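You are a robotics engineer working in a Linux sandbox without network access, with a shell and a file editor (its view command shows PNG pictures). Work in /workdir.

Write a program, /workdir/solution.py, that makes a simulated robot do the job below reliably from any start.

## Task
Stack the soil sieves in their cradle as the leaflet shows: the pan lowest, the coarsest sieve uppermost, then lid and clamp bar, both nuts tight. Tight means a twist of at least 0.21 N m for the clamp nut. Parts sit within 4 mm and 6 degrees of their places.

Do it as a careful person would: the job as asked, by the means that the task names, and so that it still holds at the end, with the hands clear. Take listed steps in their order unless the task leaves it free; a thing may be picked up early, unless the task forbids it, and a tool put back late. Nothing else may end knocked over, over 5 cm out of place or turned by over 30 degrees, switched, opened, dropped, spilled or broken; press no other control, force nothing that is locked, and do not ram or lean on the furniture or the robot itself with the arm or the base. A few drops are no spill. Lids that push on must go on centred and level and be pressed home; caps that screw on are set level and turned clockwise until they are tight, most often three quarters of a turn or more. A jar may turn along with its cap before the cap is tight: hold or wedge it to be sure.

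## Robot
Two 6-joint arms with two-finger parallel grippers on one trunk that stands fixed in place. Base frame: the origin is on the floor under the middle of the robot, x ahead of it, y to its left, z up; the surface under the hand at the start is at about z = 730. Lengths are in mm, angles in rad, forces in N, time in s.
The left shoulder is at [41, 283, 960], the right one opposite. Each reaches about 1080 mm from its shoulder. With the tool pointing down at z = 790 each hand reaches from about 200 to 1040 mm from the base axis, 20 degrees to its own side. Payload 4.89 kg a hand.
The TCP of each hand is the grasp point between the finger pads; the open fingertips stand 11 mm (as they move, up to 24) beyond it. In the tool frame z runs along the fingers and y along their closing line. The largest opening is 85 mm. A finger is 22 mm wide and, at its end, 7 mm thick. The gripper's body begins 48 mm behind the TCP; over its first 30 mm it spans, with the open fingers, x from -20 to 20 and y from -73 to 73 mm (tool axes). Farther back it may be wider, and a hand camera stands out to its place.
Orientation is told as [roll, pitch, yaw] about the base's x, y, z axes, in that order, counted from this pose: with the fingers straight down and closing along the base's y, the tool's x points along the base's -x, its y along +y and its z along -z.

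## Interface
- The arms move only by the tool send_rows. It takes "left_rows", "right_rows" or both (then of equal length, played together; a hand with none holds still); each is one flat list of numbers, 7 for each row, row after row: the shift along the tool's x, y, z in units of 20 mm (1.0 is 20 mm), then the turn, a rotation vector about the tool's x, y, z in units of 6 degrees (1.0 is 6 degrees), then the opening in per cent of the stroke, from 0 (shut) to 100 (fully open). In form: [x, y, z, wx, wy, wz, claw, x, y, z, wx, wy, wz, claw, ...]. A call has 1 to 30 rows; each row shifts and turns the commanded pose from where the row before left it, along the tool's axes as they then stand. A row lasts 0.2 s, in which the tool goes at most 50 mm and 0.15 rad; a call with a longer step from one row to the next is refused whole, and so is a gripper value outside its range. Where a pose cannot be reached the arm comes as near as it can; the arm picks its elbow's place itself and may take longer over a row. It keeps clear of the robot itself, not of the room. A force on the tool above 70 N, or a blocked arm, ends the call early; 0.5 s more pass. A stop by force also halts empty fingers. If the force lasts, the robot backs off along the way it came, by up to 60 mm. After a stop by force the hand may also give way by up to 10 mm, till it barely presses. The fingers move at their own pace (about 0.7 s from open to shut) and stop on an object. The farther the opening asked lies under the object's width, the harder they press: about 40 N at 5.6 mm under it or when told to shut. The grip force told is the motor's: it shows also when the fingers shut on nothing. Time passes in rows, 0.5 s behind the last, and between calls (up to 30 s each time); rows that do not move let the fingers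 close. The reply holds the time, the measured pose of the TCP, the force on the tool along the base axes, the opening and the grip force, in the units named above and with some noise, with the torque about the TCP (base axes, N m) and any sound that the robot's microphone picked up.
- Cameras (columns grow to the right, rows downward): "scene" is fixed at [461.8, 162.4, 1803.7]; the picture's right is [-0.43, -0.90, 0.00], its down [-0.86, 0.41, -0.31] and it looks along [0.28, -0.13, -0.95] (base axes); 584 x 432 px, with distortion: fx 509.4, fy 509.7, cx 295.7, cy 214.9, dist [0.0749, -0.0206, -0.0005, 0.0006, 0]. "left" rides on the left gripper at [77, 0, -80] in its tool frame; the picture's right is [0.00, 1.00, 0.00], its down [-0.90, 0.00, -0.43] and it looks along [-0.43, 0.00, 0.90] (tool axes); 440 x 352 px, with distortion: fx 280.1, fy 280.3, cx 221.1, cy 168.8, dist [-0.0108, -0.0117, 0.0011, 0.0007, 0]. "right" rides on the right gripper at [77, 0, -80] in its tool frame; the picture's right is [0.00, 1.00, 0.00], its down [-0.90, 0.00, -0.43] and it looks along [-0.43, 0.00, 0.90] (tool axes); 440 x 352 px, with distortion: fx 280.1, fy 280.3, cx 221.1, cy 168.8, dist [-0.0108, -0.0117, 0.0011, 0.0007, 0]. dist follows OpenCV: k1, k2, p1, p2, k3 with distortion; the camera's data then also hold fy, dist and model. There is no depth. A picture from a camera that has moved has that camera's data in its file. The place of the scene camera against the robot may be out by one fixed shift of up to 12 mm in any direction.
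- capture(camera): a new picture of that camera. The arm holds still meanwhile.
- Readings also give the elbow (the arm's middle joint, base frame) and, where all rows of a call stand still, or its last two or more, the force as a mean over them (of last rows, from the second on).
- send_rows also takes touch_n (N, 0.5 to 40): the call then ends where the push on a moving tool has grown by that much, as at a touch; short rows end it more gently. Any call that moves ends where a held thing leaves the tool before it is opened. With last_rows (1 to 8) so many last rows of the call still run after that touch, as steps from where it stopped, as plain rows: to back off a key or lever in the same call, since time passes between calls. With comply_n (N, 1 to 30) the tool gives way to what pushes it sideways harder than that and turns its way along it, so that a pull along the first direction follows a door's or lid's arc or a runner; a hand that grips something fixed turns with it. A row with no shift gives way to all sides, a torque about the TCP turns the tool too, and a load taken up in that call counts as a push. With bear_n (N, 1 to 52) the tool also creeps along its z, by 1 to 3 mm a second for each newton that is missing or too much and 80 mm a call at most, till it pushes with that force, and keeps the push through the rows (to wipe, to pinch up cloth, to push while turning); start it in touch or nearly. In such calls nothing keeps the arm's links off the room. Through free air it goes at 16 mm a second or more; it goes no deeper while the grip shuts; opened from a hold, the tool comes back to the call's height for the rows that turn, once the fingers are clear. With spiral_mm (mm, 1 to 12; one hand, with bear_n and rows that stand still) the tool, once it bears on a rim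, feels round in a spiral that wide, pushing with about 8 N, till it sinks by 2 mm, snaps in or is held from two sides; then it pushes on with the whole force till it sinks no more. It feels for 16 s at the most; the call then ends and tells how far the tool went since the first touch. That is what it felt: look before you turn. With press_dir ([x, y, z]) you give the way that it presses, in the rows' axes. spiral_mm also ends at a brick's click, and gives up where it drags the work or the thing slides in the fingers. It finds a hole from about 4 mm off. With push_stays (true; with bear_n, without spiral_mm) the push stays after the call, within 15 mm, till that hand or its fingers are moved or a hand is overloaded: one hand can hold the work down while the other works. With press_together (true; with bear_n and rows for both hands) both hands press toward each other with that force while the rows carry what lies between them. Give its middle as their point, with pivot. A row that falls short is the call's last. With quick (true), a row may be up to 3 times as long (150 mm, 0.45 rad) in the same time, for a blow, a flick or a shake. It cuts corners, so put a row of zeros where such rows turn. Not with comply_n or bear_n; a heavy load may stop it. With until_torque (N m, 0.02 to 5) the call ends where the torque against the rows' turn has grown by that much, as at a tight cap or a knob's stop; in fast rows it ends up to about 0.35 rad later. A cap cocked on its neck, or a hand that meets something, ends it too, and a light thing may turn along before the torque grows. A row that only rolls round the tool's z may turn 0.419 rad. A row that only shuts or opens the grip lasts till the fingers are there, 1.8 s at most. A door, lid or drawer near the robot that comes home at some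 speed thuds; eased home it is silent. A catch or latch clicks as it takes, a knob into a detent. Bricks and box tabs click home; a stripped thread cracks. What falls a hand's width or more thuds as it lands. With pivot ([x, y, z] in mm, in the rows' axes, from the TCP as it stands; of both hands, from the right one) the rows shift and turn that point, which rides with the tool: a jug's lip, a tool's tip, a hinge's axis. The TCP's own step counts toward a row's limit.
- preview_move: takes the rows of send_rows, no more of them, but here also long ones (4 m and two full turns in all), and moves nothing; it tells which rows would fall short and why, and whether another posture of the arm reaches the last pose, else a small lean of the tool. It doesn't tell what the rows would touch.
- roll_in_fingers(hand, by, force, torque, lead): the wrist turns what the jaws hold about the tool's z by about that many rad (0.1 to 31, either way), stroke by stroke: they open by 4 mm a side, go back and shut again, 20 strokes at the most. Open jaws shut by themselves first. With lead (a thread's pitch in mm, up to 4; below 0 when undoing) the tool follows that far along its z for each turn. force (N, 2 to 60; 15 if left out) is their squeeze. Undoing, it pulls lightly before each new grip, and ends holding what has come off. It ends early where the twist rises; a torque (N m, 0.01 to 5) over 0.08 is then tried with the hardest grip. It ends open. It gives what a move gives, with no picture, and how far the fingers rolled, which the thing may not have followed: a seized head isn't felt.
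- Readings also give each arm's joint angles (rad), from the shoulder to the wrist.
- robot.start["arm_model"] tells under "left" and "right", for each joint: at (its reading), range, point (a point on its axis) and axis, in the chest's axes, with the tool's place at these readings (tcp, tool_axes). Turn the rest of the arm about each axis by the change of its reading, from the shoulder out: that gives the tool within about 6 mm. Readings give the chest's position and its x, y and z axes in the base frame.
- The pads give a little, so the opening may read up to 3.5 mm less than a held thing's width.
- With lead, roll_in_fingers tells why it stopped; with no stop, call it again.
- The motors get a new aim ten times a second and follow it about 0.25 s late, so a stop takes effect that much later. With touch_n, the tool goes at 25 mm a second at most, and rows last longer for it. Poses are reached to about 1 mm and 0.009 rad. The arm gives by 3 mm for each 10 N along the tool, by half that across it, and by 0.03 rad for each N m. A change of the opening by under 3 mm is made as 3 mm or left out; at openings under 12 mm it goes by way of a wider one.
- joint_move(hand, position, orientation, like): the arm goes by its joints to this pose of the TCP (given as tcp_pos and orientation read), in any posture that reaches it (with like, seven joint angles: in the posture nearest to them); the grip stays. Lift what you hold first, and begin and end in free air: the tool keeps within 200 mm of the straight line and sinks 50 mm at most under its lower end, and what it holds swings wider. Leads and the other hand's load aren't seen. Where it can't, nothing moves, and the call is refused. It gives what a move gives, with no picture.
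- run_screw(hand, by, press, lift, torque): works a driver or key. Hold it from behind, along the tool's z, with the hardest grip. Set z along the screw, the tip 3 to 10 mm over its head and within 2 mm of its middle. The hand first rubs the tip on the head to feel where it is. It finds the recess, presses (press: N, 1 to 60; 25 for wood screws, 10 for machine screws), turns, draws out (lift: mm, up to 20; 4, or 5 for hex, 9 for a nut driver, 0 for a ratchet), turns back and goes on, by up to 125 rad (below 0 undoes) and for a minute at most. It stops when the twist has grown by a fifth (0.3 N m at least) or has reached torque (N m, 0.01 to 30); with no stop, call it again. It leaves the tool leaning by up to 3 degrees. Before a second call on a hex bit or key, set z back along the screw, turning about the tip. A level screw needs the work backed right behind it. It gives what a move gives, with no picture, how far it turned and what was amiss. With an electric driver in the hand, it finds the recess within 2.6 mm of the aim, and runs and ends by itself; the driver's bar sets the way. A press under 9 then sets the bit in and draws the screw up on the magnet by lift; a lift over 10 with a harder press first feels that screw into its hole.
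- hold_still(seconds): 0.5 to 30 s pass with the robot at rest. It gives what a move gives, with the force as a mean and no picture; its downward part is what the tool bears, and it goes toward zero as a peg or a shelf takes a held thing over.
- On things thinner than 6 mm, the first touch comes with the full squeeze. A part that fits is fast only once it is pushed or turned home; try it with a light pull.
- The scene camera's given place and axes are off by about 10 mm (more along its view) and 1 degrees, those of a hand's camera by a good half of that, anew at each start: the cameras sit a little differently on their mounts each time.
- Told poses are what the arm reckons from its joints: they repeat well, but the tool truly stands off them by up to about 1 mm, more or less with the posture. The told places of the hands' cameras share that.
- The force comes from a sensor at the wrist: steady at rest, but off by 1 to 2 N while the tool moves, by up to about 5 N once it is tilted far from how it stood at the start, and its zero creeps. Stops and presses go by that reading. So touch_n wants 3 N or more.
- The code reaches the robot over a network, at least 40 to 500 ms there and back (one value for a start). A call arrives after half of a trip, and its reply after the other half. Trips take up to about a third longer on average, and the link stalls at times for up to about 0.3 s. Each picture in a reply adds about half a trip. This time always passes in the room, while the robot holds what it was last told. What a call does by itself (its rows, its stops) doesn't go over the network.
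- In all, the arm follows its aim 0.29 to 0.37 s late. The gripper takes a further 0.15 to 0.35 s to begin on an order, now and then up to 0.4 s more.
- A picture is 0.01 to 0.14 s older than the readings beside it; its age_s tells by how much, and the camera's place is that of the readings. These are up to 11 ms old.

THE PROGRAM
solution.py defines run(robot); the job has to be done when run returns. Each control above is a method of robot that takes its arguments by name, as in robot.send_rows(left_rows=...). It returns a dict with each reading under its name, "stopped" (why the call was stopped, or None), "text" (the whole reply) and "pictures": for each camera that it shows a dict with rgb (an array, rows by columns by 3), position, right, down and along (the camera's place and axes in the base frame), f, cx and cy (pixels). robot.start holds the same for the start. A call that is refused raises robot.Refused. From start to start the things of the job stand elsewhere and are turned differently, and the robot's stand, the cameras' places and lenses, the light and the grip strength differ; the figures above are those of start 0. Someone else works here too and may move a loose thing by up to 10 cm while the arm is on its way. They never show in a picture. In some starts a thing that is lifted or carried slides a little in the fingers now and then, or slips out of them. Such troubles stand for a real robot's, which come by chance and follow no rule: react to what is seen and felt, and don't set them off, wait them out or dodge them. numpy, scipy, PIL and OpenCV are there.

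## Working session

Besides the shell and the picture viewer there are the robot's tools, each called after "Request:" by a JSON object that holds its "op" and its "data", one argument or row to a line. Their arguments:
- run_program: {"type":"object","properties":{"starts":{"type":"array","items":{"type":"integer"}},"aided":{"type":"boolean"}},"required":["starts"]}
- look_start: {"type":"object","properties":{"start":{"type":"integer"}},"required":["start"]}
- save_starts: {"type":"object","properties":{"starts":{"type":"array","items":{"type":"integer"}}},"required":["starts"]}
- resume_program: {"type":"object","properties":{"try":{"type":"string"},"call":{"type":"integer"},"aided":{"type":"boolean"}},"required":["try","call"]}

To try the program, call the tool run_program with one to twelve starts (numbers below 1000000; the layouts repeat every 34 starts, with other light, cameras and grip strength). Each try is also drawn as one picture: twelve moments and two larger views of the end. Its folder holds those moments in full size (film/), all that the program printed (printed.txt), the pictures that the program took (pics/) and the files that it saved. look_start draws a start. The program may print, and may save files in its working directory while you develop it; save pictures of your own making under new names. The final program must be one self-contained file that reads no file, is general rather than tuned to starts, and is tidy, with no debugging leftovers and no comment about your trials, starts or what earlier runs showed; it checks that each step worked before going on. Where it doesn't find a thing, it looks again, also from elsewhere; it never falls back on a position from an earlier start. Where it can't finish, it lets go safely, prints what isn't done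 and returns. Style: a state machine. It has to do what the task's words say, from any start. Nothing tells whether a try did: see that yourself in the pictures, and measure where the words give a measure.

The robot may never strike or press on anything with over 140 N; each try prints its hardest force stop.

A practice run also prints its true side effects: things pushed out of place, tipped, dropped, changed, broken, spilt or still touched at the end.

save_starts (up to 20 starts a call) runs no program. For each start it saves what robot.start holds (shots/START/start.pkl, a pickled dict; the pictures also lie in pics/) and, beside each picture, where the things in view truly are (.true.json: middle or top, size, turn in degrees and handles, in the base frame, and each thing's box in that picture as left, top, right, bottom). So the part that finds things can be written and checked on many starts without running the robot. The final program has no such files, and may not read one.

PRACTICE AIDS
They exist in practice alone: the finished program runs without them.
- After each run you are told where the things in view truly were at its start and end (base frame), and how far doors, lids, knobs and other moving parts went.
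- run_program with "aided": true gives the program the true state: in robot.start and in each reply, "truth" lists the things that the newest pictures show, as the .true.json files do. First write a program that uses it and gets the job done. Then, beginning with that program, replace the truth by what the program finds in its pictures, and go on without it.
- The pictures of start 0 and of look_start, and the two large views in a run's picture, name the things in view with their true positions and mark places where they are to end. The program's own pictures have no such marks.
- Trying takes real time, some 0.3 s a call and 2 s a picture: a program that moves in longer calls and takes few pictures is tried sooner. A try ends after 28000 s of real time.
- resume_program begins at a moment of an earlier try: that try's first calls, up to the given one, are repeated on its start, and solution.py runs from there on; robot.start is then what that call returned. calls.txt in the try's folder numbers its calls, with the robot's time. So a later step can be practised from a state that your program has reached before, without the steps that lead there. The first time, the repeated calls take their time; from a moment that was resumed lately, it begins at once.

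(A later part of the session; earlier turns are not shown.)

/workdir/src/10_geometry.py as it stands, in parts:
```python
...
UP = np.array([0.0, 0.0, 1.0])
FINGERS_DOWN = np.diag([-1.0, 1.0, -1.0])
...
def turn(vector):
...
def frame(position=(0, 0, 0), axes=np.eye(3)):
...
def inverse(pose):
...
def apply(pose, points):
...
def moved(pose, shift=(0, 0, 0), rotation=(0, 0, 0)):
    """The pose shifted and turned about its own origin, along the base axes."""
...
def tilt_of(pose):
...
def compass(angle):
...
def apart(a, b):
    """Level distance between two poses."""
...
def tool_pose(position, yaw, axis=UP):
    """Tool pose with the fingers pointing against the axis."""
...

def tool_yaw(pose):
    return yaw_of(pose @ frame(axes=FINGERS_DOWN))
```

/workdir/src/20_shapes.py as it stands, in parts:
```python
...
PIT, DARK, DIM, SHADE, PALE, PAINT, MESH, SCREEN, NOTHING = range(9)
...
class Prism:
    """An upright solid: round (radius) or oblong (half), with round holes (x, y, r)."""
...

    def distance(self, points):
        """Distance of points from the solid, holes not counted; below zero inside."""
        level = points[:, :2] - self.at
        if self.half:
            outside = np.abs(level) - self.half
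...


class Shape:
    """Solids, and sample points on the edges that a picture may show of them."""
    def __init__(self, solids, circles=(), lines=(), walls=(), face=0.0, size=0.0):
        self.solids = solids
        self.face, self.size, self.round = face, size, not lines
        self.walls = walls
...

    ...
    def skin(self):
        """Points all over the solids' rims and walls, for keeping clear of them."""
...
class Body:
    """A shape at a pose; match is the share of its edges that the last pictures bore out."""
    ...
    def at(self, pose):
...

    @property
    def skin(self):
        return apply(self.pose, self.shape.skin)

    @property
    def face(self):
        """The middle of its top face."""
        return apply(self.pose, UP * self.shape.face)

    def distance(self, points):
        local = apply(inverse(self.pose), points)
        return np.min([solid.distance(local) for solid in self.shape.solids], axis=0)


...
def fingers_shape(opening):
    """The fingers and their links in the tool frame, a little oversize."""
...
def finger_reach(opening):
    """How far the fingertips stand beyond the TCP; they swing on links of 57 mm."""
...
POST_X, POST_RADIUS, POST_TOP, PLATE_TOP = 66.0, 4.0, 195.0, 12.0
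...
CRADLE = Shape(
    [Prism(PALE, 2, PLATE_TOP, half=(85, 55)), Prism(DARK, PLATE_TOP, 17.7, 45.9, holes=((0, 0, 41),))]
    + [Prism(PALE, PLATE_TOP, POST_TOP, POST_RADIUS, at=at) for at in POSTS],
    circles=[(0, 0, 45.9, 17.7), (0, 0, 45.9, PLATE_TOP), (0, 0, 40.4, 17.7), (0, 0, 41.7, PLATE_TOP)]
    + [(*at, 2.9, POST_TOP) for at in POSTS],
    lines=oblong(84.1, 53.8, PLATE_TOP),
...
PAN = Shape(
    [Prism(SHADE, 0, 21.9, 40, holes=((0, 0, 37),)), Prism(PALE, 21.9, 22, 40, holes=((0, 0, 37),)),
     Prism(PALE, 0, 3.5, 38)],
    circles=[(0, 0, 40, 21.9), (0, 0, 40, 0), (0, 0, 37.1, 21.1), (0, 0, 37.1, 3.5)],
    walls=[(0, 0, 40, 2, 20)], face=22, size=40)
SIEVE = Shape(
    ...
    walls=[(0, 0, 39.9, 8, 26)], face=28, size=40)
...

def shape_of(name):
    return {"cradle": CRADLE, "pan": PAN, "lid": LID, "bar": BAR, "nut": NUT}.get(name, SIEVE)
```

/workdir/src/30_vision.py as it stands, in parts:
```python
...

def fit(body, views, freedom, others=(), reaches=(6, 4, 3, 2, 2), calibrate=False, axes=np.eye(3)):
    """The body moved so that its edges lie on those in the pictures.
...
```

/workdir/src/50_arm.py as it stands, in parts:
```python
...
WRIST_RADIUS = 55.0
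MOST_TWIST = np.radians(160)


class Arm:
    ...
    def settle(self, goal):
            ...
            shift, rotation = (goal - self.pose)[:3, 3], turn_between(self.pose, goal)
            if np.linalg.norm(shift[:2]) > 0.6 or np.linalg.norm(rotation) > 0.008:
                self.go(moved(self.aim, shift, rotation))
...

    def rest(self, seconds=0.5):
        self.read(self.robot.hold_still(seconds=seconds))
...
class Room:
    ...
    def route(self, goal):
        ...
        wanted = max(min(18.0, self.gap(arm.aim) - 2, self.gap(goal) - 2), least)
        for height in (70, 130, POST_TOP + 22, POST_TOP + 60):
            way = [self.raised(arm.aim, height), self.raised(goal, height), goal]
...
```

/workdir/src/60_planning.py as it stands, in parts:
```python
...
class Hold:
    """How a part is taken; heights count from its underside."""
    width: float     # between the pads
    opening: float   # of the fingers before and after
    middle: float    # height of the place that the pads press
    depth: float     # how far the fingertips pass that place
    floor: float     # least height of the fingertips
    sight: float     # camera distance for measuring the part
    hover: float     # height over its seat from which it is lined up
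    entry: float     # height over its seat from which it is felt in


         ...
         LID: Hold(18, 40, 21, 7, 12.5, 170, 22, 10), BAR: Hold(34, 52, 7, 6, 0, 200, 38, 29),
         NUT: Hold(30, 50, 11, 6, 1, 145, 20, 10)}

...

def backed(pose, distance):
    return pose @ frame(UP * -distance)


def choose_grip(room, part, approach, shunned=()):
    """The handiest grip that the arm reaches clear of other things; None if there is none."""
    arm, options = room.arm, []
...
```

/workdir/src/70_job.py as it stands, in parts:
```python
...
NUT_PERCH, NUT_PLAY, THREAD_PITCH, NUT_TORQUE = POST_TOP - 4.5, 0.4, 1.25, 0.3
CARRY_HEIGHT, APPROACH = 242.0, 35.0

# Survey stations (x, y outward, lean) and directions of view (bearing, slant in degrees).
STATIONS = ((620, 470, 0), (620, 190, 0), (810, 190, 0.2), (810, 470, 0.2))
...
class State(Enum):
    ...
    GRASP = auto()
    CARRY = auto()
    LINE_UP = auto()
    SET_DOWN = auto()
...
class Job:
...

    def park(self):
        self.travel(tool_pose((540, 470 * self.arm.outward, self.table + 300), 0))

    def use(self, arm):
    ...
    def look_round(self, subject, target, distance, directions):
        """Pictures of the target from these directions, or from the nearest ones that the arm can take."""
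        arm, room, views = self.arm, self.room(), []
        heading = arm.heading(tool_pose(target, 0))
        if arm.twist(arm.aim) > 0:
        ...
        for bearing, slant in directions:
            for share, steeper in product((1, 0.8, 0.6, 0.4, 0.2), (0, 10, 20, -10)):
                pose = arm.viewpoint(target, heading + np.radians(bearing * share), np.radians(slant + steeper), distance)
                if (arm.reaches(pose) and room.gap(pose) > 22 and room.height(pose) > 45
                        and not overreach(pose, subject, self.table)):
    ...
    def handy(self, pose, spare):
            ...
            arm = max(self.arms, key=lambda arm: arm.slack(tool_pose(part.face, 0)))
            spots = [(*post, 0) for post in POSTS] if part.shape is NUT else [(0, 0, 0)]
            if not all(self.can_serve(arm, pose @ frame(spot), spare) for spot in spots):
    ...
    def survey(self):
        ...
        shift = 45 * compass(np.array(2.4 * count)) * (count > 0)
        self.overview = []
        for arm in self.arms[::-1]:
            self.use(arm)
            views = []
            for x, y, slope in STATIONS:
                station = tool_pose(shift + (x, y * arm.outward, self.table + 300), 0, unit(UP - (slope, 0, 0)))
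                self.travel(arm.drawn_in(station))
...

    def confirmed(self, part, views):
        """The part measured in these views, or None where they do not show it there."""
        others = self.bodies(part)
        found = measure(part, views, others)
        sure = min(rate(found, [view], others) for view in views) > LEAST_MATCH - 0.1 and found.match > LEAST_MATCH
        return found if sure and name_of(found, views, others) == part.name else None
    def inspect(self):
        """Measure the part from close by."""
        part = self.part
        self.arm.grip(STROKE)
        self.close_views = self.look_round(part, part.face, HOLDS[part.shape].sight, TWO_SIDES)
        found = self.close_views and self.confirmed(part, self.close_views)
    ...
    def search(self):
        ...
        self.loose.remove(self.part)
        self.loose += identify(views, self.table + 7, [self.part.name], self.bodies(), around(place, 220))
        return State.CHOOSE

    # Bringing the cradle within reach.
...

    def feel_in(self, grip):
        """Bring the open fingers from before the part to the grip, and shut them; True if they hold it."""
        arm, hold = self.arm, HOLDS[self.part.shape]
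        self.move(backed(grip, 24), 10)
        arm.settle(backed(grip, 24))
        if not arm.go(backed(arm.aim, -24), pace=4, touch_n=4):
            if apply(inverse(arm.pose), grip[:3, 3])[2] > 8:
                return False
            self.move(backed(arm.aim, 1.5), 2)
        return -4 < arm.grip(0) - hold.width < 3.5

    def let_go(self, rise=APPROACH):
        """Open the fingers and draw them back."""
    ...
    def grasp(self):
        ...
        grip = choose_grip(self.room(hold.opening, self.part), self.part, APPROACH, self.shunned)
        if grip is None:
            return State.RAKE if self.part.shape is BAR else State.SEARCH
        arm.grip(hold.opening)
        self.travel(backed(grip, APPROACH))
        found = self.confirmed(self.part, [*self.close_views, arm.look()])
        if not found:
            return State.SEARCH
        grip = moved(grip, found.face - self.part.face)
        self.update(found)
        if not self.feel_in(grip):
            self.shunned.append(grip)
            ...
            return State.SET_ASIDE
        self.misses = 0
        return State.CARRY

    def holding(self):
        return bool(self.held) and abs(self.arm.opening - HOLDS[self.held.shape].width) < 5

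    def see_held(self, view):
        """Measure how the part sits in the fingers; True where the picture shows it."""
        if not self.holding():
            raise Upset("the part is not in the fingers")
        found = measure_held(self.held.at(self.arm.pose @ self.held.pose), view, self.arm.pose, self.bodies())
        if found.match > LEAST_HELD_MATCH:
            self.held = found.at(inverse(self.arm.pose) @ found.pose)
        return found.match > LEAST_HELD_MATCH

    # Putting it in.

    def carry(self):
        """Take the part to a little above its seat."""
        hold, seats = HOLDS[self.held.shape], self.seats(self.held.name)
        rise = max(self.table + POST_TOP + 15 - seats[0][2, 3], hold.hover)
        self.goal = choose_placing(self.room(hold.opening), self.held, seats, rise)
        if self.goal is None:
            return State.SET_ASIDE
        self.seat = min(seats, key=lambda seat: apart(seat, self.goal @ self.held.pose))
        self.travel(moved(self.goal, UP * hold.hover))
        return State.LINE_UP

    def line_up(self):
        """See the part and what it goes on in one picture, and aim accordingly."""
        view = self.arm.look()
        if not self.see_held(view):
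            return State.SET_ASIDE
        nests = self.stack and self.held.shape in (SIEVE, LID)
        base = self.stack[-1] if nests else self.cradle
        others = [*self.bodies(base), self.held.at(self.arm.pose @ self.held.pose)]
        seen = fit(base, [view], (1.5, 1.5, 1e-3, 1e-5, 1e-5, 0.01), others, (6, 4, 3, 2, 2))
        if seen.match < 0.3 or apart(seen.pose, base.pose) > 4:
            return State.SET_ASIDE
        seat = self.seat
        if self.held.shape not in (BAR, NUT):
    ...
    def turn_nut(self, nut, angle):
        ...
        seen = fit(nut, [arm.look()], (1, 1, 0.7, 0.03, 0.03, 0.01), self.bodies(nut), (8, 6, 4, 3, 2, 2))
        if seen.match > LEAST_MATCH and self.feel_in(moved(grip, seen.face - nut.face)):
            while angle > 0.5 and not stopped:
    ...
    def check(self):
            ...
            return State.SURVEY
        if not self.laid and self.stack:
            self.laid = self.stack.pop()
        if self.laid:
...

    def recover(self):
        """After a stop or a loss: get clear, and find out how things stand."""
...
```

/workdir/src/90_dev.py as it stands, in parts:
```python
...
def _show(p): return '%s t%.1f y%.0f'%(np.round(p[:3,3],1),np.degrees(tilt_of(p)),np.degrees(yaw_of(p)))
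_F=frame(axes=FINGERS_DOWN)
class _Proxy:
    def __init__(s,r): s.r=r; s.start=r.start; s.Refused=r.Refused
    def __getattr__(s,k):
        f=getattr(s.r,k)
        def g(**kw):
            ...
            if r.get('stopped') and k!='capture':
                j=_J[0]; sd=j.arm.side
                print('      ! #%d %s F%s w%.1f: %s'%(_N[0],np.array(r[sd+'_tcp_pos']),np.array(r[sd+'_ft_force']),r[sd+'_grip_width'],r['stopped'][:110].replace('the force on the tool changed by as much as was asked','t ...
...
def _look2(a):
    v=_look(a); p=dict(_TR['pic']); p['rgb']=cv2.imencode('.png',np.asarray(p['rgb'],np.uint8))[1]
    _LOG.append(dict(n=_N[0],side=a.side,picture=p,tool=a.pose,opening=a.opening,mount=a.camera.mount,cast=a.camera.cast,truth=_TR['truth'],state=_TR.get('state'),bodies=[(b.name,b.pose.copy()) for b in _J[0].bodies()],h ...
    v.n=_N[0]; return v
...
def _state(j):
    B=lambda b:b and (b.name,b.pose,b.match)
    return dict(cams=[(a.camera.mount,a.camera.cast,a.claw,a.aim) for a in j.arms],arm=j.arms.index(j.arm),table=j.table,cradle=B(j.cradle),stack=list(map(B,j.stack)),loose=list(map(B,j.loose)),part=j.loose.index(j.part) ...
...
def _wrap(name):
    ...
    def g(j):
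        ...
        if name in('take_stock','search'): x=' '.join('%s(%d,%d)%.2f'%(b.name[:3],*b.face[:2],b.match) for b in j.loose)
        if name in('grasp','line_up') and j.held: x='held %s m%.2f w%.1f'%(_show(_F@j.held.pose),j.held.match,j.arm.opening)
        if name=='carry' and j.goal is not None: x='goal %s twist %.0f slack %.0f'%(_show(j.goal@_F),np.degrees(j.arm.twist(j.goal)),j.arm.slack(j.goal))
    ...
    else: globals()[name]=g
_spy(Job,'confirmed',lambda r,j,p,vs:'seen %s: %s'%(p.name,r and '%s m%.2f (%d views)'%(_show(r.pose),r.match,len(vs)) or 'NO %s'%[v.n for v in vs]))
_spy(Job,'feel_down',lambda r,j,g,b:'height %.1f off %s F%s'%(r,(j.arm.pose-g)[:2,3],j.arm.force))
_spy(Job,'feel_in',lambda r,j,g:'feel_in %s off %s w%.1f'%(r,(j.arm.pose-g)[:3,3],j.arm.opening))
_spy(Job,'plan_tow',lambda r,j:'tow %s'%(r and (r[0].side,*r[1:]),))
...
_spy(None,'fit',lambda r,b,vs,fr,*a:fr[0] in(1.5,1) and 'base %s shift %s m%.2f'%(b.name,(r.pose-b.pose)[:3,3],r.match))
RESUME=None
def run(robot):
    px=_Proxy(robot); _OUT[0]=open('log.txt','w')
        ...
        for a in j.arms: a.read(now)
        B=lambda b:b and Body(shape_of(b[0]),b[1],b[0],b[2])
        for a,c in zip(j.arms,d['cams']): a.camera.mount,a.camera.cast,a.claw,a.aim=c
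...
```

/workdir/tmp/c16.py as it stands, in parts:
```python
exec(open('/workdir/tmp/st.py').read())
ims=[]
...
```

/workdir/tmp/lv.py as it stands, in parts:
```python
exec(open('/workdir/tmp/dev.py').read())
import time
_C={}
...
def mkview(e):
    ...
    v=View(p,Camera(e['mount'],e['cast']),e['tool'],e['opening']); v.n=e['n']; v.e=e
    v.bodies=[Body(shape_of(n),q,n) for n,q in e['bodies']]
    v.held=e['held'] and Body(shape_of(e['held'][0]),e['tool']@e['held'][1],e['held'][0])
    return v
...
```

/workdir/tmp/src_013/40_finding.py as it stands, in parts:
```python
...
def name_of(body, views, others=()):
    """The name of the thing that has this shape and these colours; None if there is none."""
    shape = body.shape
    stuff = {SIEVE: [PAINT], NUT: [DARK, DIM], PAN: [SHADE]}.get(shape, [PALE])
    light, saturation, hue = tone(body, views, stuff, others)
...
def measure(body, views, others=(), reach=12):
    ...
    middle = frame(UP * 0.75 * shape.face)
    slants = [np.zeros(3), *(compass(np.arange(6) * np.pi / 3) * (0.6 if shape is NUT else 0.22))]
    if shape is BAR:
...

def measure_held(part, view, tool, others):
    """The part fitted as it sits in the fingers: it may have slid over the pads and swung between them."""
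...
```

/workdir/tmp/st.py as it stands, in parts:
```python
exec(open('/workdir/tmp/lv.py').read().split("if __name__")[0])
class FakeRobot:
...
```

View /workdir/tmp/a.png

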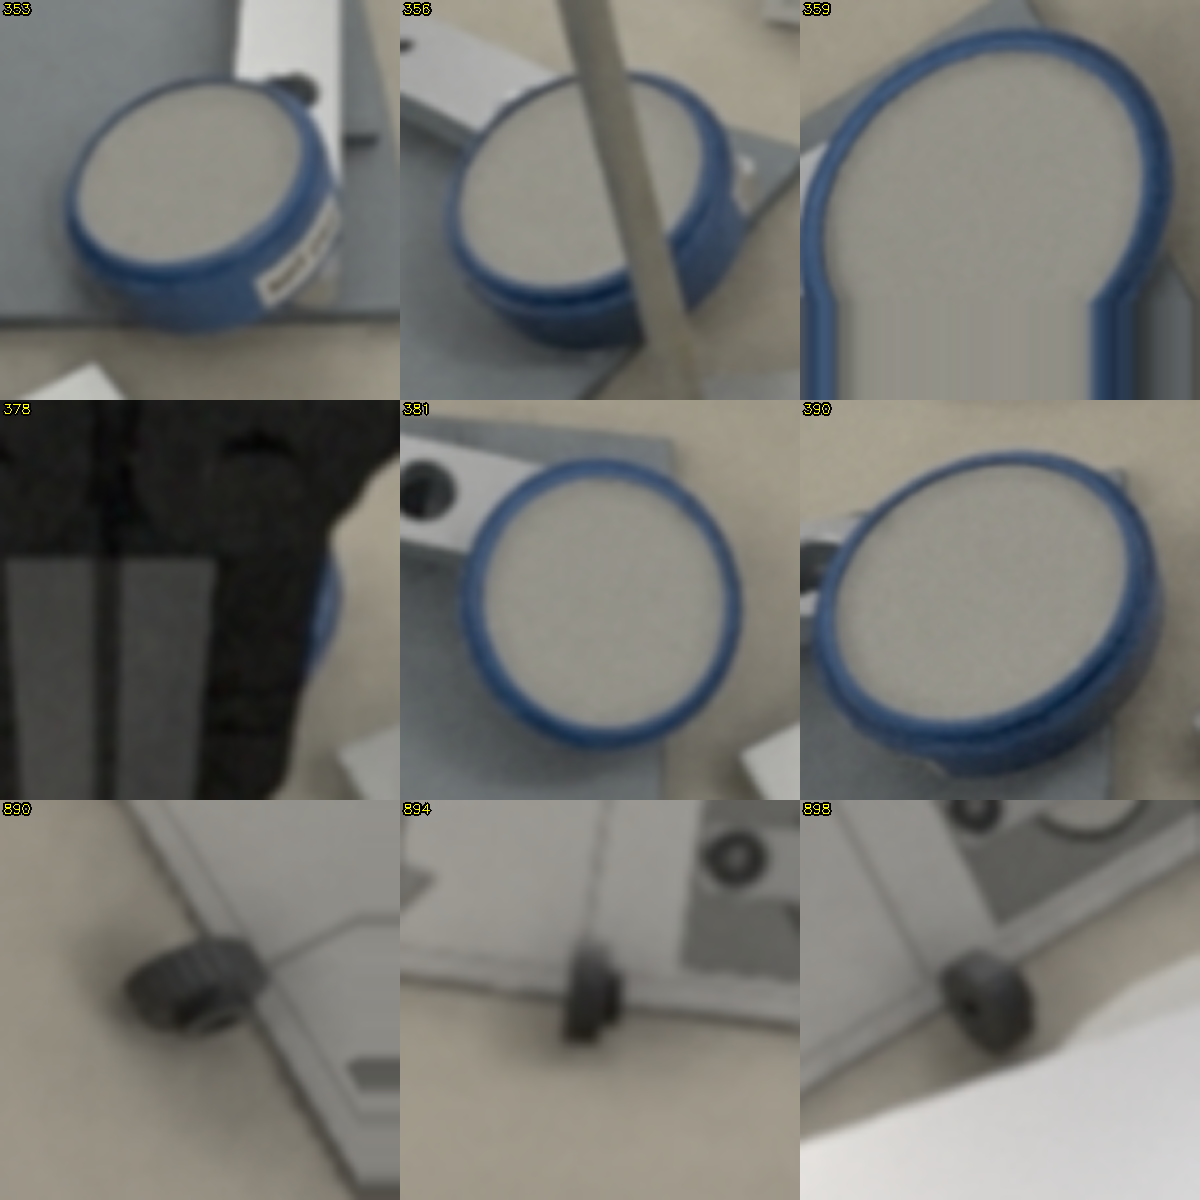

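```bash
cd /workdir; mkdir -p tmp/src_019; cp src/[1-7]*.py tmp/src_019/; mv src/95_exp.py tmp/95_exp_drop.py; python3 - <<'E'
exec(open('/workdir/tmp/ed.py').read())
edit('20_shapes.py',[
('''    def distance(self, points):
        local = apply(inverse(self.pose), points)
        return np.min([solid.distance(local) for solid in self.shape.solids], axis=0)
''','''    @property
    def middle(self):
        return apply(self.pose, UP * self.shape.height / 2)

    def turned_over(self):
        """The same thing in the same place, described with its other side as its top."""
        pose = self.pose @ frame(UP * self.shape.height, turn((np.pi, 0, 0)))
        return Body(TWINS[self.shape], pose, self.name, self.match)

    def distance(self, points):
        local = apply(inverse(self.pose), points)
        return np.min([solid.distance(local) for solid in self.shape.solids], axis=0)
'''),
("        self.solids = solids\n        self.face","        self.solids, self.height = solids, max(solid.high for solid in solids)\n        self.face"),
('''

def shape_of(name):''','''
# The round parts as they look when they have fallen on their heads.
UPTURNED = {
    PAN: Shape([Prism(SHADE, 0, 21.9, 40), Prism(PALE, 21.9, 22, 40)],
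               circles=[(0, 0, 40, 21.9), (0, 0, 40, 0)], walls=[(0, 0, 40, 2, 20)], face=22, size=40),
    SIEVE: Shape([Prism(PAINT, 0, 22, 39.8), Prism(PAINT, 22, 26, 36.5), Prism(MESH, 26, 28, 34.5)],
                 circles=[(0, 0, 39.8, 22), (0, 0, 39.8, 0), (0, 0, 34.5, 28), (0, 0, 34.5, 26)],
                 walls=[(0, 0, 39.9, 2, 20)], face=25, size=40),
    LID: Shape([Prism(PALE, 18, 23, 39.7), Prism(PALE, 23, 29, 35), Prism(PALE, 0, 18, 9)],
               circles=[(0, 0, 39.7, 18), (0, 0, 39.7, 23), (0, 0, 35, 29)], face=26, size=40),
    NUT: Shape([Prism(DARK, 0, 10.1, 15), Prism(DIM, 10.1, 10.2, 15), Prism(DARK, 10.2, 15.9, 9),
                Prism(DIM, 15.9, 16, 9), Prism(PIT, 16, 16.1, 4.6)],
               circles=[(0, 0, 15, 10.1), (0, 0, 14.7, 0), (0, 0, 9, 15.9), (0, 0, 9, 10.3), (0, 0, 4.6, 15.6)],
               walls=[(0, 0, 15.1, 2, 8), (0, 0, 9, 11, 15)], face=13, size=15)}
UPRIGHT = {upturned: shape for shape, upturned in UPTURNED.items()}
TWINS = {**UPTURNED, **UPRIGHT}


def shape_of(name):''')])
edit('30_vision.py',[('''def fit(body, views''','''def evidence(body, views, others=()):
    """How much the pictures speak for the body: its edges that are there, against those that are not."""
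    outlines = [Outline(view, body, others, 3) for view in views]
    return sum(outline.agreement() - 0.35 * outline.count for outline in outlines)


def fit(body, views''')])
edit('40_finding.py',[
("    shape = body.shape\n    stuff = {SIEVE","    shape = UPRIGHT.get(body.shape, body.shape)\n    stuff = {SIEVE"),
("(0.6 if shape is NUT else 0.22))]","(0.6 if shape in (NUT, UPTURNED[LID]) else 0.22))]"),
('''def measure_held(''','''def reckon(part, views, others=()):
    """The part measured whichever way up it lies: as it is taken to, the other way up, or on its rim."""
    trials = [measure(part, views, others)]
    if part.shape in TWINS:
        upright = UPRIGHT.get(part.shape, part.shape)

        def posed(shape, slant):
            return Body(shape, frame(trials[0].middle, turn(slant)) @ frame(UP * -shape.height / 2), part.name)

        standing = [fit(posed(upright, np.pi / 2 * compass(yaw)), views, (8, 8, 12, 0.3, 0.3, 0.3), others, (12, 8, 5, 3))
                    for yaw in np.arange(8) * np.pi / 4]
        starts = [max(standing, key=lambda body: evidence(body, views, others)), posed(TWINS[part.shape], np.zeros(3))]
        starts += [posed(part.shape, np.zeros(3))] * (tilt_of(trials[0].pose) > 0.7)
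        trials += [measure(start, views, others) for start in starts]
    best = max(trials, key=lambda body: evidence(body, views, others) * (1.15 if body is trials[0] else 1))
    return best.turned_over() if best.shape in TWINS and tilt_of(best.pose) > 1.75 else best


def find_fallen(views, name, known, levels):
    """The named part, however it lies in one of these areas, each with its height; None if it is not seen."""
    shape, found = shape_of(name), []
    for foot, area in levels:
        seeds = []
        for body in sightings(views, foot, {shape, TWINS.get(shape, shape)}, area, known):
            if body.name == name and all(apart(body.pose, seed.pose) > 20 for seed in seeds):
                seeds.append(body)
        for body in seeds[:6]:
            showing = [view for view in views if view.shows(view.project(body.face), 12)]
            if showing:
                body = reckon(body, showing, known)
                leans = min(other.distance(body.skin).min() for other in known) < 4
                rests = -14 < body.skin[:, 2].min() - foot < (40 if leans else 14)
                apart_from_known = all(np.linalg.norm(body.middle - other.middle) > 8
                                       for other in known if other.shape is not CRADLE)
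                if rests and apart_from_known and body.match > LEAST_MATCH and name_of(body, showing, known) == name:
                    found.append(body.at(body.pose))
    return max(found, key=lambda body: evidence(body, views, known), default=None)


def measure_held(''')])
edit('50_arm.py',[
("for height in (70, 130, POST_TOP + 22, POST_TOP + 60):","for height in (LOW_WAY, 75, 130, POST_TOP + 22, POST_TOP + 60):"),
("MOST_TWIST = np.radians(160)\n","MOST_TWIST = np.radians(160)\nLOW_WAY = 56.0\n"),
("if np.linalg.norm(shift[:2]) > 0.6 or","if np.linalg.norm(shift @ goal[:3, :2]) > 0.6 or")])
edit('60_planning.py',[
("         NUT: Hold(30, 50, 11, 6, 1, 145, 20, 10)}","""         NUT: Hold(30, 50, 11, 6, 1, 145, 20, 10),
         UPTURNED[PAN]: Hold(80, 85, 14, 9, 3, 170), UPTURNED[SIEVE]: Hold(80, 85, 14, 9, 3, 170),
         UPTURNED[LID]: Hold(80, 85, 20.5, 10, 3, 170), UPTURNED[NUT]: Hold(30, 50, 6.5, 5, 1, 145)}"""),
("""    width: float     # between the pads
    opening: float   # of the fingers before and after
    middle: float    # height of the place that the pads press
    depth: float     # how far the fingertips pass that place
    floor: float     # least height of the fingertips
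    sight: float     # camera distance for measuring the part
    hover: float     # height over its seat from which it is lined up
    entry: float     # height over its seat from which it is felt in
""","""    width: float       # between the pads
    opening: float     # of the fingers before and after
    middle: float      # height of the place that the pads press
    depth: float       # how far the fingertips pass that place
    floor: float       # least height of the fingertips
    sight: float       # camera distance for measuring the part
    hover: float = 0   # height over its seat from which it is lined up
    entry: float = 0   # height over its seat from which it is felt in
"""),
('''def backed(pose, distance):''','''def straight_grip(part, spin):
    """Tool pose that takes the part along its axis."""
    hold = HOLDS[part.shape]
    height = hold.middle - hold.depth + finger_reach(hold.width)
    return part.pose @ frame(UP * height, turn(UP * spin) @ FINGERS_DOWN)


def backed(pose, distance):''')])
edit('70_job.py',[
("    CARRY = auto()\n","    TURN_OVER = auto()\n    CARRY = auto()\n"),
('''            for share, steeper in product((1, 0.8, 0.6, 0.4, 0.2), (0, 10, 20, -10)):
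                pose = arm.viewpoint(target, heading + np.radians(bearing * share), np.radians(slant + steeper), distance)
''','''            for farther, share, steeper in product((1, 1.35, 1.7), (1, 0.8, 0.6, 0.4, 0.2), (0, 10, 20, -10)):
                pose = arm.viewpoint(target, heading + np.radians(bearing * share), np.radians(slant + steeper),
                                     distance * farther)
'''),
('''        arm, room, views = self.arm, self.room(), []
        heading''','''        if self.arm.opening < STROKE - 2:
            self.arm.grip(STROKE)
        arm, room, views = self.arm, self.room(), []
        heading'''),
("        part = self.part\n        self.arm.grip(STROKE)\n","        part = self.part\n"),
("        self.arm.grip(STROKE)\n        top =","        top ="),
("            self.use(arm)\n            views = []\n","            self.use(arm)\n            arm.grip(STROKE)\n            views = []\n"),
("if part.shape is NUT else [(0, 0, 0)]",'if part.name == "nut" else [(0, 0, 0)]'),
('''        self.overview = []
        return State.CHECK if self.stack or self.laid else State.CHOOSE
''','''        views, self.overview = self.overview, []
        if self.missing() and not self.laid and not self.next_part():
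            found = self.look_for(self.missing()[0], views, WORKTOP)
            if found:
                return self.book(found)
        return State.CHECK if self.stack or self.laid else State.CHOOSE

    def look_for(self, name, views, area):
        """The part that is due, lying anyhow in this area or on top of the stack."""
        levels = (self.table + 7, area), (self.table + STEPS[len(self.stack)][1], around(self.cradle.face, 150))
        return find_fallen(views, name, self.bodies(), levels)

    def book(self, part):
        """Note the part that is due as seated, as a nut that is yet to be run down, or as loose."""
        on_seat = part.shape not in UPRIGHT and min(apart(part.pose, seat) for seat in self.seats(part.name)) < 3
        height = part.pose[2, 3] - self.table - STEPS[len(self.stack)][1]
        if on_seat and -4 < height < 2 and tilt_of(part.pose) < (0.2 if part.shape is NUT else 0.06):
            self.stack.append(part)
            self.shunned = []
        elif on_seat and part.shape is NUT and 0 < height < 10:
            self.laid = part
            return State.SCREW
        else:
            self.loose.append(part)
        return State.CHOOSE
'''),
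("        found = measure(part, views, others)\n        sure","        found = reckon(part, views, others)\n        sure"),
('''        self.loose += identify(views, self.table + 7, [self.part.name], self.bodies(), around(place, 220))
        return State.CHOOSE
''','''        found = self.look_for(self.part.name, views, around(place, 240))
        return self.book(found) if found else State.CHOOSE
'''),
('''        if grip is None:
            return State.RAKE if self.part.shape is BAR else State.SEARCH
''','''        if grip is None and self.part.shape in TWINS and tilt_of(self.part.pose) > 1:
            self.update(self.part.turned_over())
            grip = choose_grip(self.room(hold.opening, self.part), self.part, APPROACH, self.shunned)
        if grip is None:
            return State.RAKE if self.part.shape is BAR else State.SEARCH
'''),
('''        found = self.confirmed(self.part, [*self.close_views, arm.look()])
        if not found:
''','''        found = self.confirmed(self.part, [*self.close_views, arm.look()], measure)
        if not found:
'''),
("    def confirmed(self, part, views):","    def confirmed(self, part, views, method=reckon):"),
("found = reckon(part, views, others)","found = method(part, views, others)"),
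('''        self.misses = 0
        return State.CARRY

''','''        self.misses = 0
        if self.held.shape in UPRIGHT:
            return State.TURN_OVER if -self.held.pose[2, 2] > np.cos(0.3) else State.SET_ASIDE
        return State.CARRY

    def turn_over(self):
        """Pass a part that lay on its head to the other hand, which takes it from the other side."""
        giver, taker = self.arm, self.arms[self.arm is self.arms[0]]
        ready = {arm: tool_pose((720, 300 * arm.outward, self.table + MEETING_HEIGHT), 0) for arm in self.arms}
        self.travel(ready[giver])
        try:
            along = compass(np.array(MEETING_BEARING * giver.outward))
            self.move(tool_pose((MEETING_X, 0, self.table + MEETING_HEIGHT), 0, along), 25)
            if self.see_held(giver.look()):
                self.take_from(giver, taker)
        finally:
            for arm in (taker, giver):
                if arm.pose[2, 2] > -0.9:
                    for goal in (backed(arm.aim, 50 if arm is taker else 25), ready[arm]):
                        arm.go(goal, pace=20) or arm.go(goal, pace=20)
            for arm in self.arms:
                if arm is not self.arm:
                    arm.go(self.parking(arm))
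        return State.CARRY if self.arm is taker and self.see_held(taker.look()) else State.SET_ASIDE

    def take_from(self, giver, taker):
        """Take the giver's part with the fingers crosswise to the giver's; the giver then lets go."""
        part = self.held.at(giver.pose @ self.held.pose).turned_over()
        grip = min((straight_grip(part, spin) for spin in np.radians(range(0, 360, 3))),
                   key=lambda pose: 10 * abs(pose[:3, 1] @ giver.pose[:3, 1]) + abs(taker.twist(pose)))
        taker.grip(HOLDS[part.shape].opening)
        if not taker.go(backed(grip, 80), pace=25):
            return
        hand = Body(fingers_shape(giver.opening), giver.pose)
        seen = fit(part, [taker.look()], (1.5, 1.5, 1.5, 0.01, 0.01, 0.01), [hand], (8, 6, 4, 3, 2, 2))
        if seen.match > LEAST_MATCH:
            grip, part = moved(grip, seen.face - part.face), seen
        if feel_in(taker, grip, HOLDS[part.shape]):
            giver.grip(HOLDS[self.held.shape].opening)
            self.arm, self.part, self.held = taker, part, squared(part.at(inverse(taker.pose) @ part.pose))
        else:
            taker.grip(HOLDS[part.shape].opening)

'''),
('''    def feel_in(self, grip):
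        """Bring the open fingers from before the part to the grip, and shut them; True if they hold it."""
        arm, hold = self.arm, HOLDS[self.part.shape]
        self.move(backed(grip, 24), 10)
        arm.settle(backed(grip, 24))
        if not arm.go(backed(arm.aim, -24), pace=4, touch_n=4):
            if apply(inverse(arm.pose), grip[:3, 3])[2] > 8:
                return False
            self.move(backed(arm.aim, 1.5), 2)
        return -4 < arm.grip(0) - hold.width < 3.5

''',''),
("        if not self.feel_in(grip):","        if not arm.feel_in(grip, hold.width):"),
("feel_in(taker, grip, HOLDS[part.shape]):","taker.feel_in(grip, HOLDS[part.shape].width):"),
("self.feel_in(moved(grip, seen.face - nut.face)):","arm.feel_in(moved(grip, seen.face - nut.face), hold.width):"),
('''    def park(self):
        self.travel(tool_pose((540, 470 * self.arm.outward, self.table + 300), 0))
''','''    def parking(self, arm):
        return tool_pose((540, 470 * arm.outward, self.table + 300), 0)

    def park(self):
        self.travel(self.parking(self.arm))
'''),
("CARRY_HEIGHT, APPROACH = 242.0, 35.0\n","CARRY_HEIGHT, APPROACH = 242.0, 35.0\nMEETING_X, MEETING_HEIGHT, MEETING_BEARING = 660.0, 330.0, np.radians(55)\n"),
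('''        self.travel(moved(self.goal, UP * hold.hover))
        return State.LINE_UP
''','''        if apart(self.arm.pose, self.cradle.pose) > 130:
            self.travel(self.foot_of_climb())
        self.travel(moved(self.goal, UP * hold.hover))
        return State.LINE_UP

    def foot_of_climb(self):
        """Where the part, carried low so far, is to rise: by the cradle, off the table's edge and other parts."""
        arm, room, options = self.arm, self.room(), [(np.inf, self.arm.aim)]
        front = self.extent[..., 0].min()
        for radius, bearing in product((150, 180, 210), np.radians(range(0, 360, 15))):
            place = self.cradle.pose[:3, 3] + radius * compass(bearing)
            pose = room.raised(frame(place, self.goal[:3, :3]), LOW_WAY)
            top = moved(pose, UP * (POST_TOP + 22 - LOW_WAY))
            if arm.slack(top) > 15 and min(map(room.gap, arm.through([pose, top], 40))) > 20:
                beside = min([apart(pose, part.pose) - part.shape.size for part in self.loose] + [100])
                cost = apart(pose, self.goal) + 0.6 * apart(pose, arm.pose) + 2 * max(front + 110 - place[0], 0)
                cost += 60 * abs(compass(bearing) @ self.cradle.pose[:3, 0]) + max(self.held.shape.size + 20 - beside, 0)
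                options.append((cost, pose))
        return min(options, key=lambda option: option[0])[1]
'''),
])
between('70_job.py','''        if not self.laid and self.stack:
            self.laid = self.stack.pop()''','''    def recover(self):''','''        covered = any(apart(part.pose, self.cradle.pose) < 90 for part in self.loose)
        if self.stack and not self.laid and not covered:
            self.laid = self.stack.pop()
        if not self.laid:
            return State.CHOOSE
        self.part, found = self.laid, self.confirmed(self.laid, views)
        self.laid = None
        if found and found.pose[2, 3] > self.table + STEPS[len(self.stack)][1] - 4:
            return self.book(found)
        self.loose.append(self.part)
        return State.SEARCH

''')
edit('50_arm.py',[('''    def rest(self, seconds=0.5):''','''    def feel_in(self, grip, width):
        """Bring the open fingers from before a thing to the grip, and shut them; True if they hold that width."""
        if not self.go(backed(grip, 24), pace=10):
            return False
        self.settle(backed(grip, 24))
        if not self.go(backed(self.aim, -24), pace=4, touch_n=4):
            if apply(inverse(self.pose), grip[:3, 3])[2] > 8:
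                return False
            self.go(backed(self.aim, 1.5), pace=2)
        return -4 < self.grip(0) - width < 3.5

    def rest(self, seconds=0.5):''')])
edit('60_planning.py',[('''def backed(pose, distance):
    return pose @ frame(UP * -distance)


''','')])
edit('10_geometry.py',[('''def tool_yaw(pose):''','''def backed(pose, distance):
    """The tool pose drawn back along the fingers."""
    return pose @ frame(UP * -distance)


def tool_yaw(pose):''')])
edit('90_dev.py',[
("_spy(Job,'feel_in',lambda r,j,g:'feel_in %s off %s w%.1f'%(r,(j.arm.pose-g)[:3,3],j.arm.opening))","_spy(Arm,'feel_in',lambda r,a,g,w:'feel_in %s off %s w%.1f F%s'%(r,(a.pose-g)[:3,3],a.opening,a.force))"),
("lambda r,j,p,vs:'seen %s: %s'%(p.name,r and '%s m%.2f (%d views)'%(_show(r.pose),r.match,len(vs))","lambda r,j,p,vs,*a:'seen %s: %s'%(p.name,r and '%s m%.2f (%d views)%s'%(_show(r.pose),r.match,len(vs),' UPTURNED'*(r.shape in UPRIGHT))"),
("bodies=[(b.name,b.pose.copy()) for b in _J[0].bodies()],held=_J[0].held and (_J[0].held.name,_J[0].held.pose)","bodies=[(_nm(b),b.pose.copy()) for b in _J[0].bodies()],held=_J[0].held and (_nm(_J[0].held),_J[0].held.pose)"),
("    B=lambda b:b and (b.name,b.pose,b.match)","    B=lambda b:b and (_nm(b),b.pose,b.match)"),
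("Body(shape_of(b[0]),b[1],b[0],b[2])","_body(*b)"),
("_F=frame(axes=FINGERS_DOWN)\n","_F=frame(axes=FINGERS_DOWN)\n_nm=lambda b:b.name+'^'*(b.shape in UPRIGHT)\n_body=lambda n,p,m=0:Body(UPTURNED[shape_of(n[:-1])] if n[-1]=='^' else shape_of(n),p,n.rstrip('^'),m)\n"),
("j=_J[0]; sd=j.arm.side","j=_J[0]; sd=kw.get('hand') or ('left' if 'left_rows' in kw else 'right' if 'right_rows' in kw else j.arm.side)"),
("if name in('grasp','line_up') and j.held","if name in('grasp','line_up','turn_over') and j.held"),
("RESUME=None\n","_spy(Job,'look_for',lambda r,j,n,*a:'look_for %s: %s'%(n,r and '%s m%.2f%s'%(_show(r.pose),r.match,' UPTURNED'*(r.shape in UPRIGHT))))\n_spy(Job,'foot_of_climb',lambda r,j:'climb at %s'%r[:3,3])\nRESUME=None\n"),
])
s=open('/workdir/tmp/dev.py').read()+"\n_body=lambda n,p,m=0:Body(UPTURNED[shape_of(n[:-1])] if n[-1]=='^' else shape_of(n),p,n.rstrip('^'),m)\n"; open('/workdir/tmp/dev.py','w').write(s)
s=open('/workdir/tmp/lv.py').read().replace("Body(shape_of(n),q,n) for","_body(n,q) for").replace("Body(shape_of(e['held'][0]),e['tool']@e['held'][1],e['held'][0])","_body(e['held'][0],e['tool']@e['held'][1])"); open('/workdir/tmp/lv.py','w').write(s)
s=open('/workdir/tmp/st.py').read().replace("Body(shape_of(b[0]),b[1],b[0],b[2])","_body(*b)"); open('/workdir/tmp/st.py','w').write(s)
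E
tmp/mk.sh; ls runs/019*/log.pkl runs/020*/log.pkl
cat > tmp/c17.py <<'E'
exec(open('/workdir/tmp/st.py').read())
import time
def views_in(r,a,b): return [mkview(e) for e in runlog(r) if a<e['n']<=b]
for r,n,a,b,name,area in (('020_start14',359,346,359,'blue sieve',around((812,-22),240)),('020_start14',384,359,384,'blue sieve',WORKTOP),('020_start5',898,887,898,'nut',around((794,-118),240)),('020_start5',923,898,923,'nut',WORKTOP),('020_start3',180,171,180,'yellow sieve',around((763,-48),240)),('020_start3',205,180,205,'yellow sieve',WORKTOP),('020_start10',764,739,764,'lid',WORKTOP)):
    runlog(r); n=min(_C[r]['states'],key=lambda k:abs(k-n)); j,_=jobat(r,n); V=views_in(r,a,b); t=time.time()
    f=j.look_for(name,V,area); print(r,len(V),name,f and (show(f.pose),f.middle,f.shape in UPRIGHT,round(f.match,2)),'%.0fs'%(time.time()-t),flush=True)
E
python3 tmp/c17.py
```

```text
runs/019_start1/log.pkl
runs/019_start12/log.pkl
runs/019_start15/log.pkl
runs/019_start16/log.pkl
runs/019_start18/log.pkl
runs/019_start21/log.pkl
runs/019_start23/log.pkl
runs/020_start10/log.pkl
runs/020_start14/log.pkl
runs/020_start3/log.pkl
runs/020_start5/log.pkl
020_start14 3 blue sieve ('[865.33 116.57 749.51] tilt 17.9 yaw 0.6', array([861.092, 117.365, 762.83 ]), True, 0.76) 10sTraceback (most recent call last):
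  File "/workdir/tmp/c17.py", line 6, in <module>
    f=j.look_for(name,V,area); print(r,len(V),name,f and (show(f.pose),f.middle,f.shape in UPRIGHT,round(f.match,2)),'%.0fs'%(time.time()-t),flush=True)
  File "/workdir/src/70_job.py", line 255, in look_for
    return find_fallen(views, name, self.bodies(), levels)
  File "/workdir/src/40_finding.py", line 204, in find_fallen
    for body in sightings(views, foot, {shape, TWINS.get(shape, shape)}, area, known):
                ~~~~~~~~~^^^^^^^^^^^^^^^^^^^^^^^^^^^^^^^^^^^^^^^^^^^^^^^^^^^^^^^^^^^^
  File "/workdir/src/40_finding.py", line 100, in sightings
    plan = Plan(view, foot + 18, area)
  File "/workdir/src/40_finding.py", line 67, in __init__
    gx, gy = (g / (picture.mean(axis=2, keepdims=True) + 30) for g in np.gradient(picture, axis=(0, 1)))
                                                                      ~~~~~~~~~~~^^^^^^^^^^^^^^^^^^^^^^
    raise ValueError(
        "Shape of array too small to calculate a numerical gradient, "
        "at least (edge_order + 1) elements are required.")
ValueError: Shape of array too small to calculate a numerical gradient, at least (edge_order + 1) elements are required.
```

```bash
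cd /workdir; ls; ls src tmp | head -120; wc -l src/*.py
```

```text
pics
runs
shots
solution.py
src
start0
tmp
src:
10_geometry.py
20_shapes.py
30_vision.py
40_finding.py
50_arm.py
60_planning.py
70_job.py
90_dev.py

tmp:
95_exp_bar.py
95_exp_drop.py
a.png
b.png
base.py
c.png
c1.py
c10.py
c11.py
c12.py
c13.py
c14.py
c15.py
c16.py
c17.py
c2.py
c3.py
c4.py
c5.py
c6.py
c7.py
c8.py
c9.py
cal_1.pkl
cal_10.pkl
cal_12.pkl
cal_14.pkl
cal_15.pkl
cal_16.pkl
cal_18.pkl
cal_2.pkl
cal_21.pkl
cal_23.pkl
cal_3.pkl
cal_5.pkl
cal_6.pkl
cal_8.pkl
cams_1.pkl
cams_10.pkl
cams_12.pkl
cams_14.pkl
cams_15.pkl
cams_16.pkl
cams_18.pkl
cams_2.pkl
cams_21.pkl
cams_23.pkl
cams_3.pkl
cams_5.pkl
cams_6.pkl
cams_8.pkl
caps.py
crop.py
dev.py
ds.py
e1.py
e2.py
e3.py
e4.py
e5.py
e6.py
ed.py
exp_head.py
lay.py
lg.sh
lv.py
mk.sh
mont.py
mounts0.pkl
o1.txt
poses.pkl
src_013
src_019
src_bak1
st.py
t1.py
t2.py
   96 src/10_geometry.py
  235 src/20_shapes.py
  190 src/30_vision.py
  258 src/40_finding.py
  203 src/50_arm.py
  157 src/60_planning.py
  667 src/70_job.py
   86 src/90_dev.py
 1892 total
```

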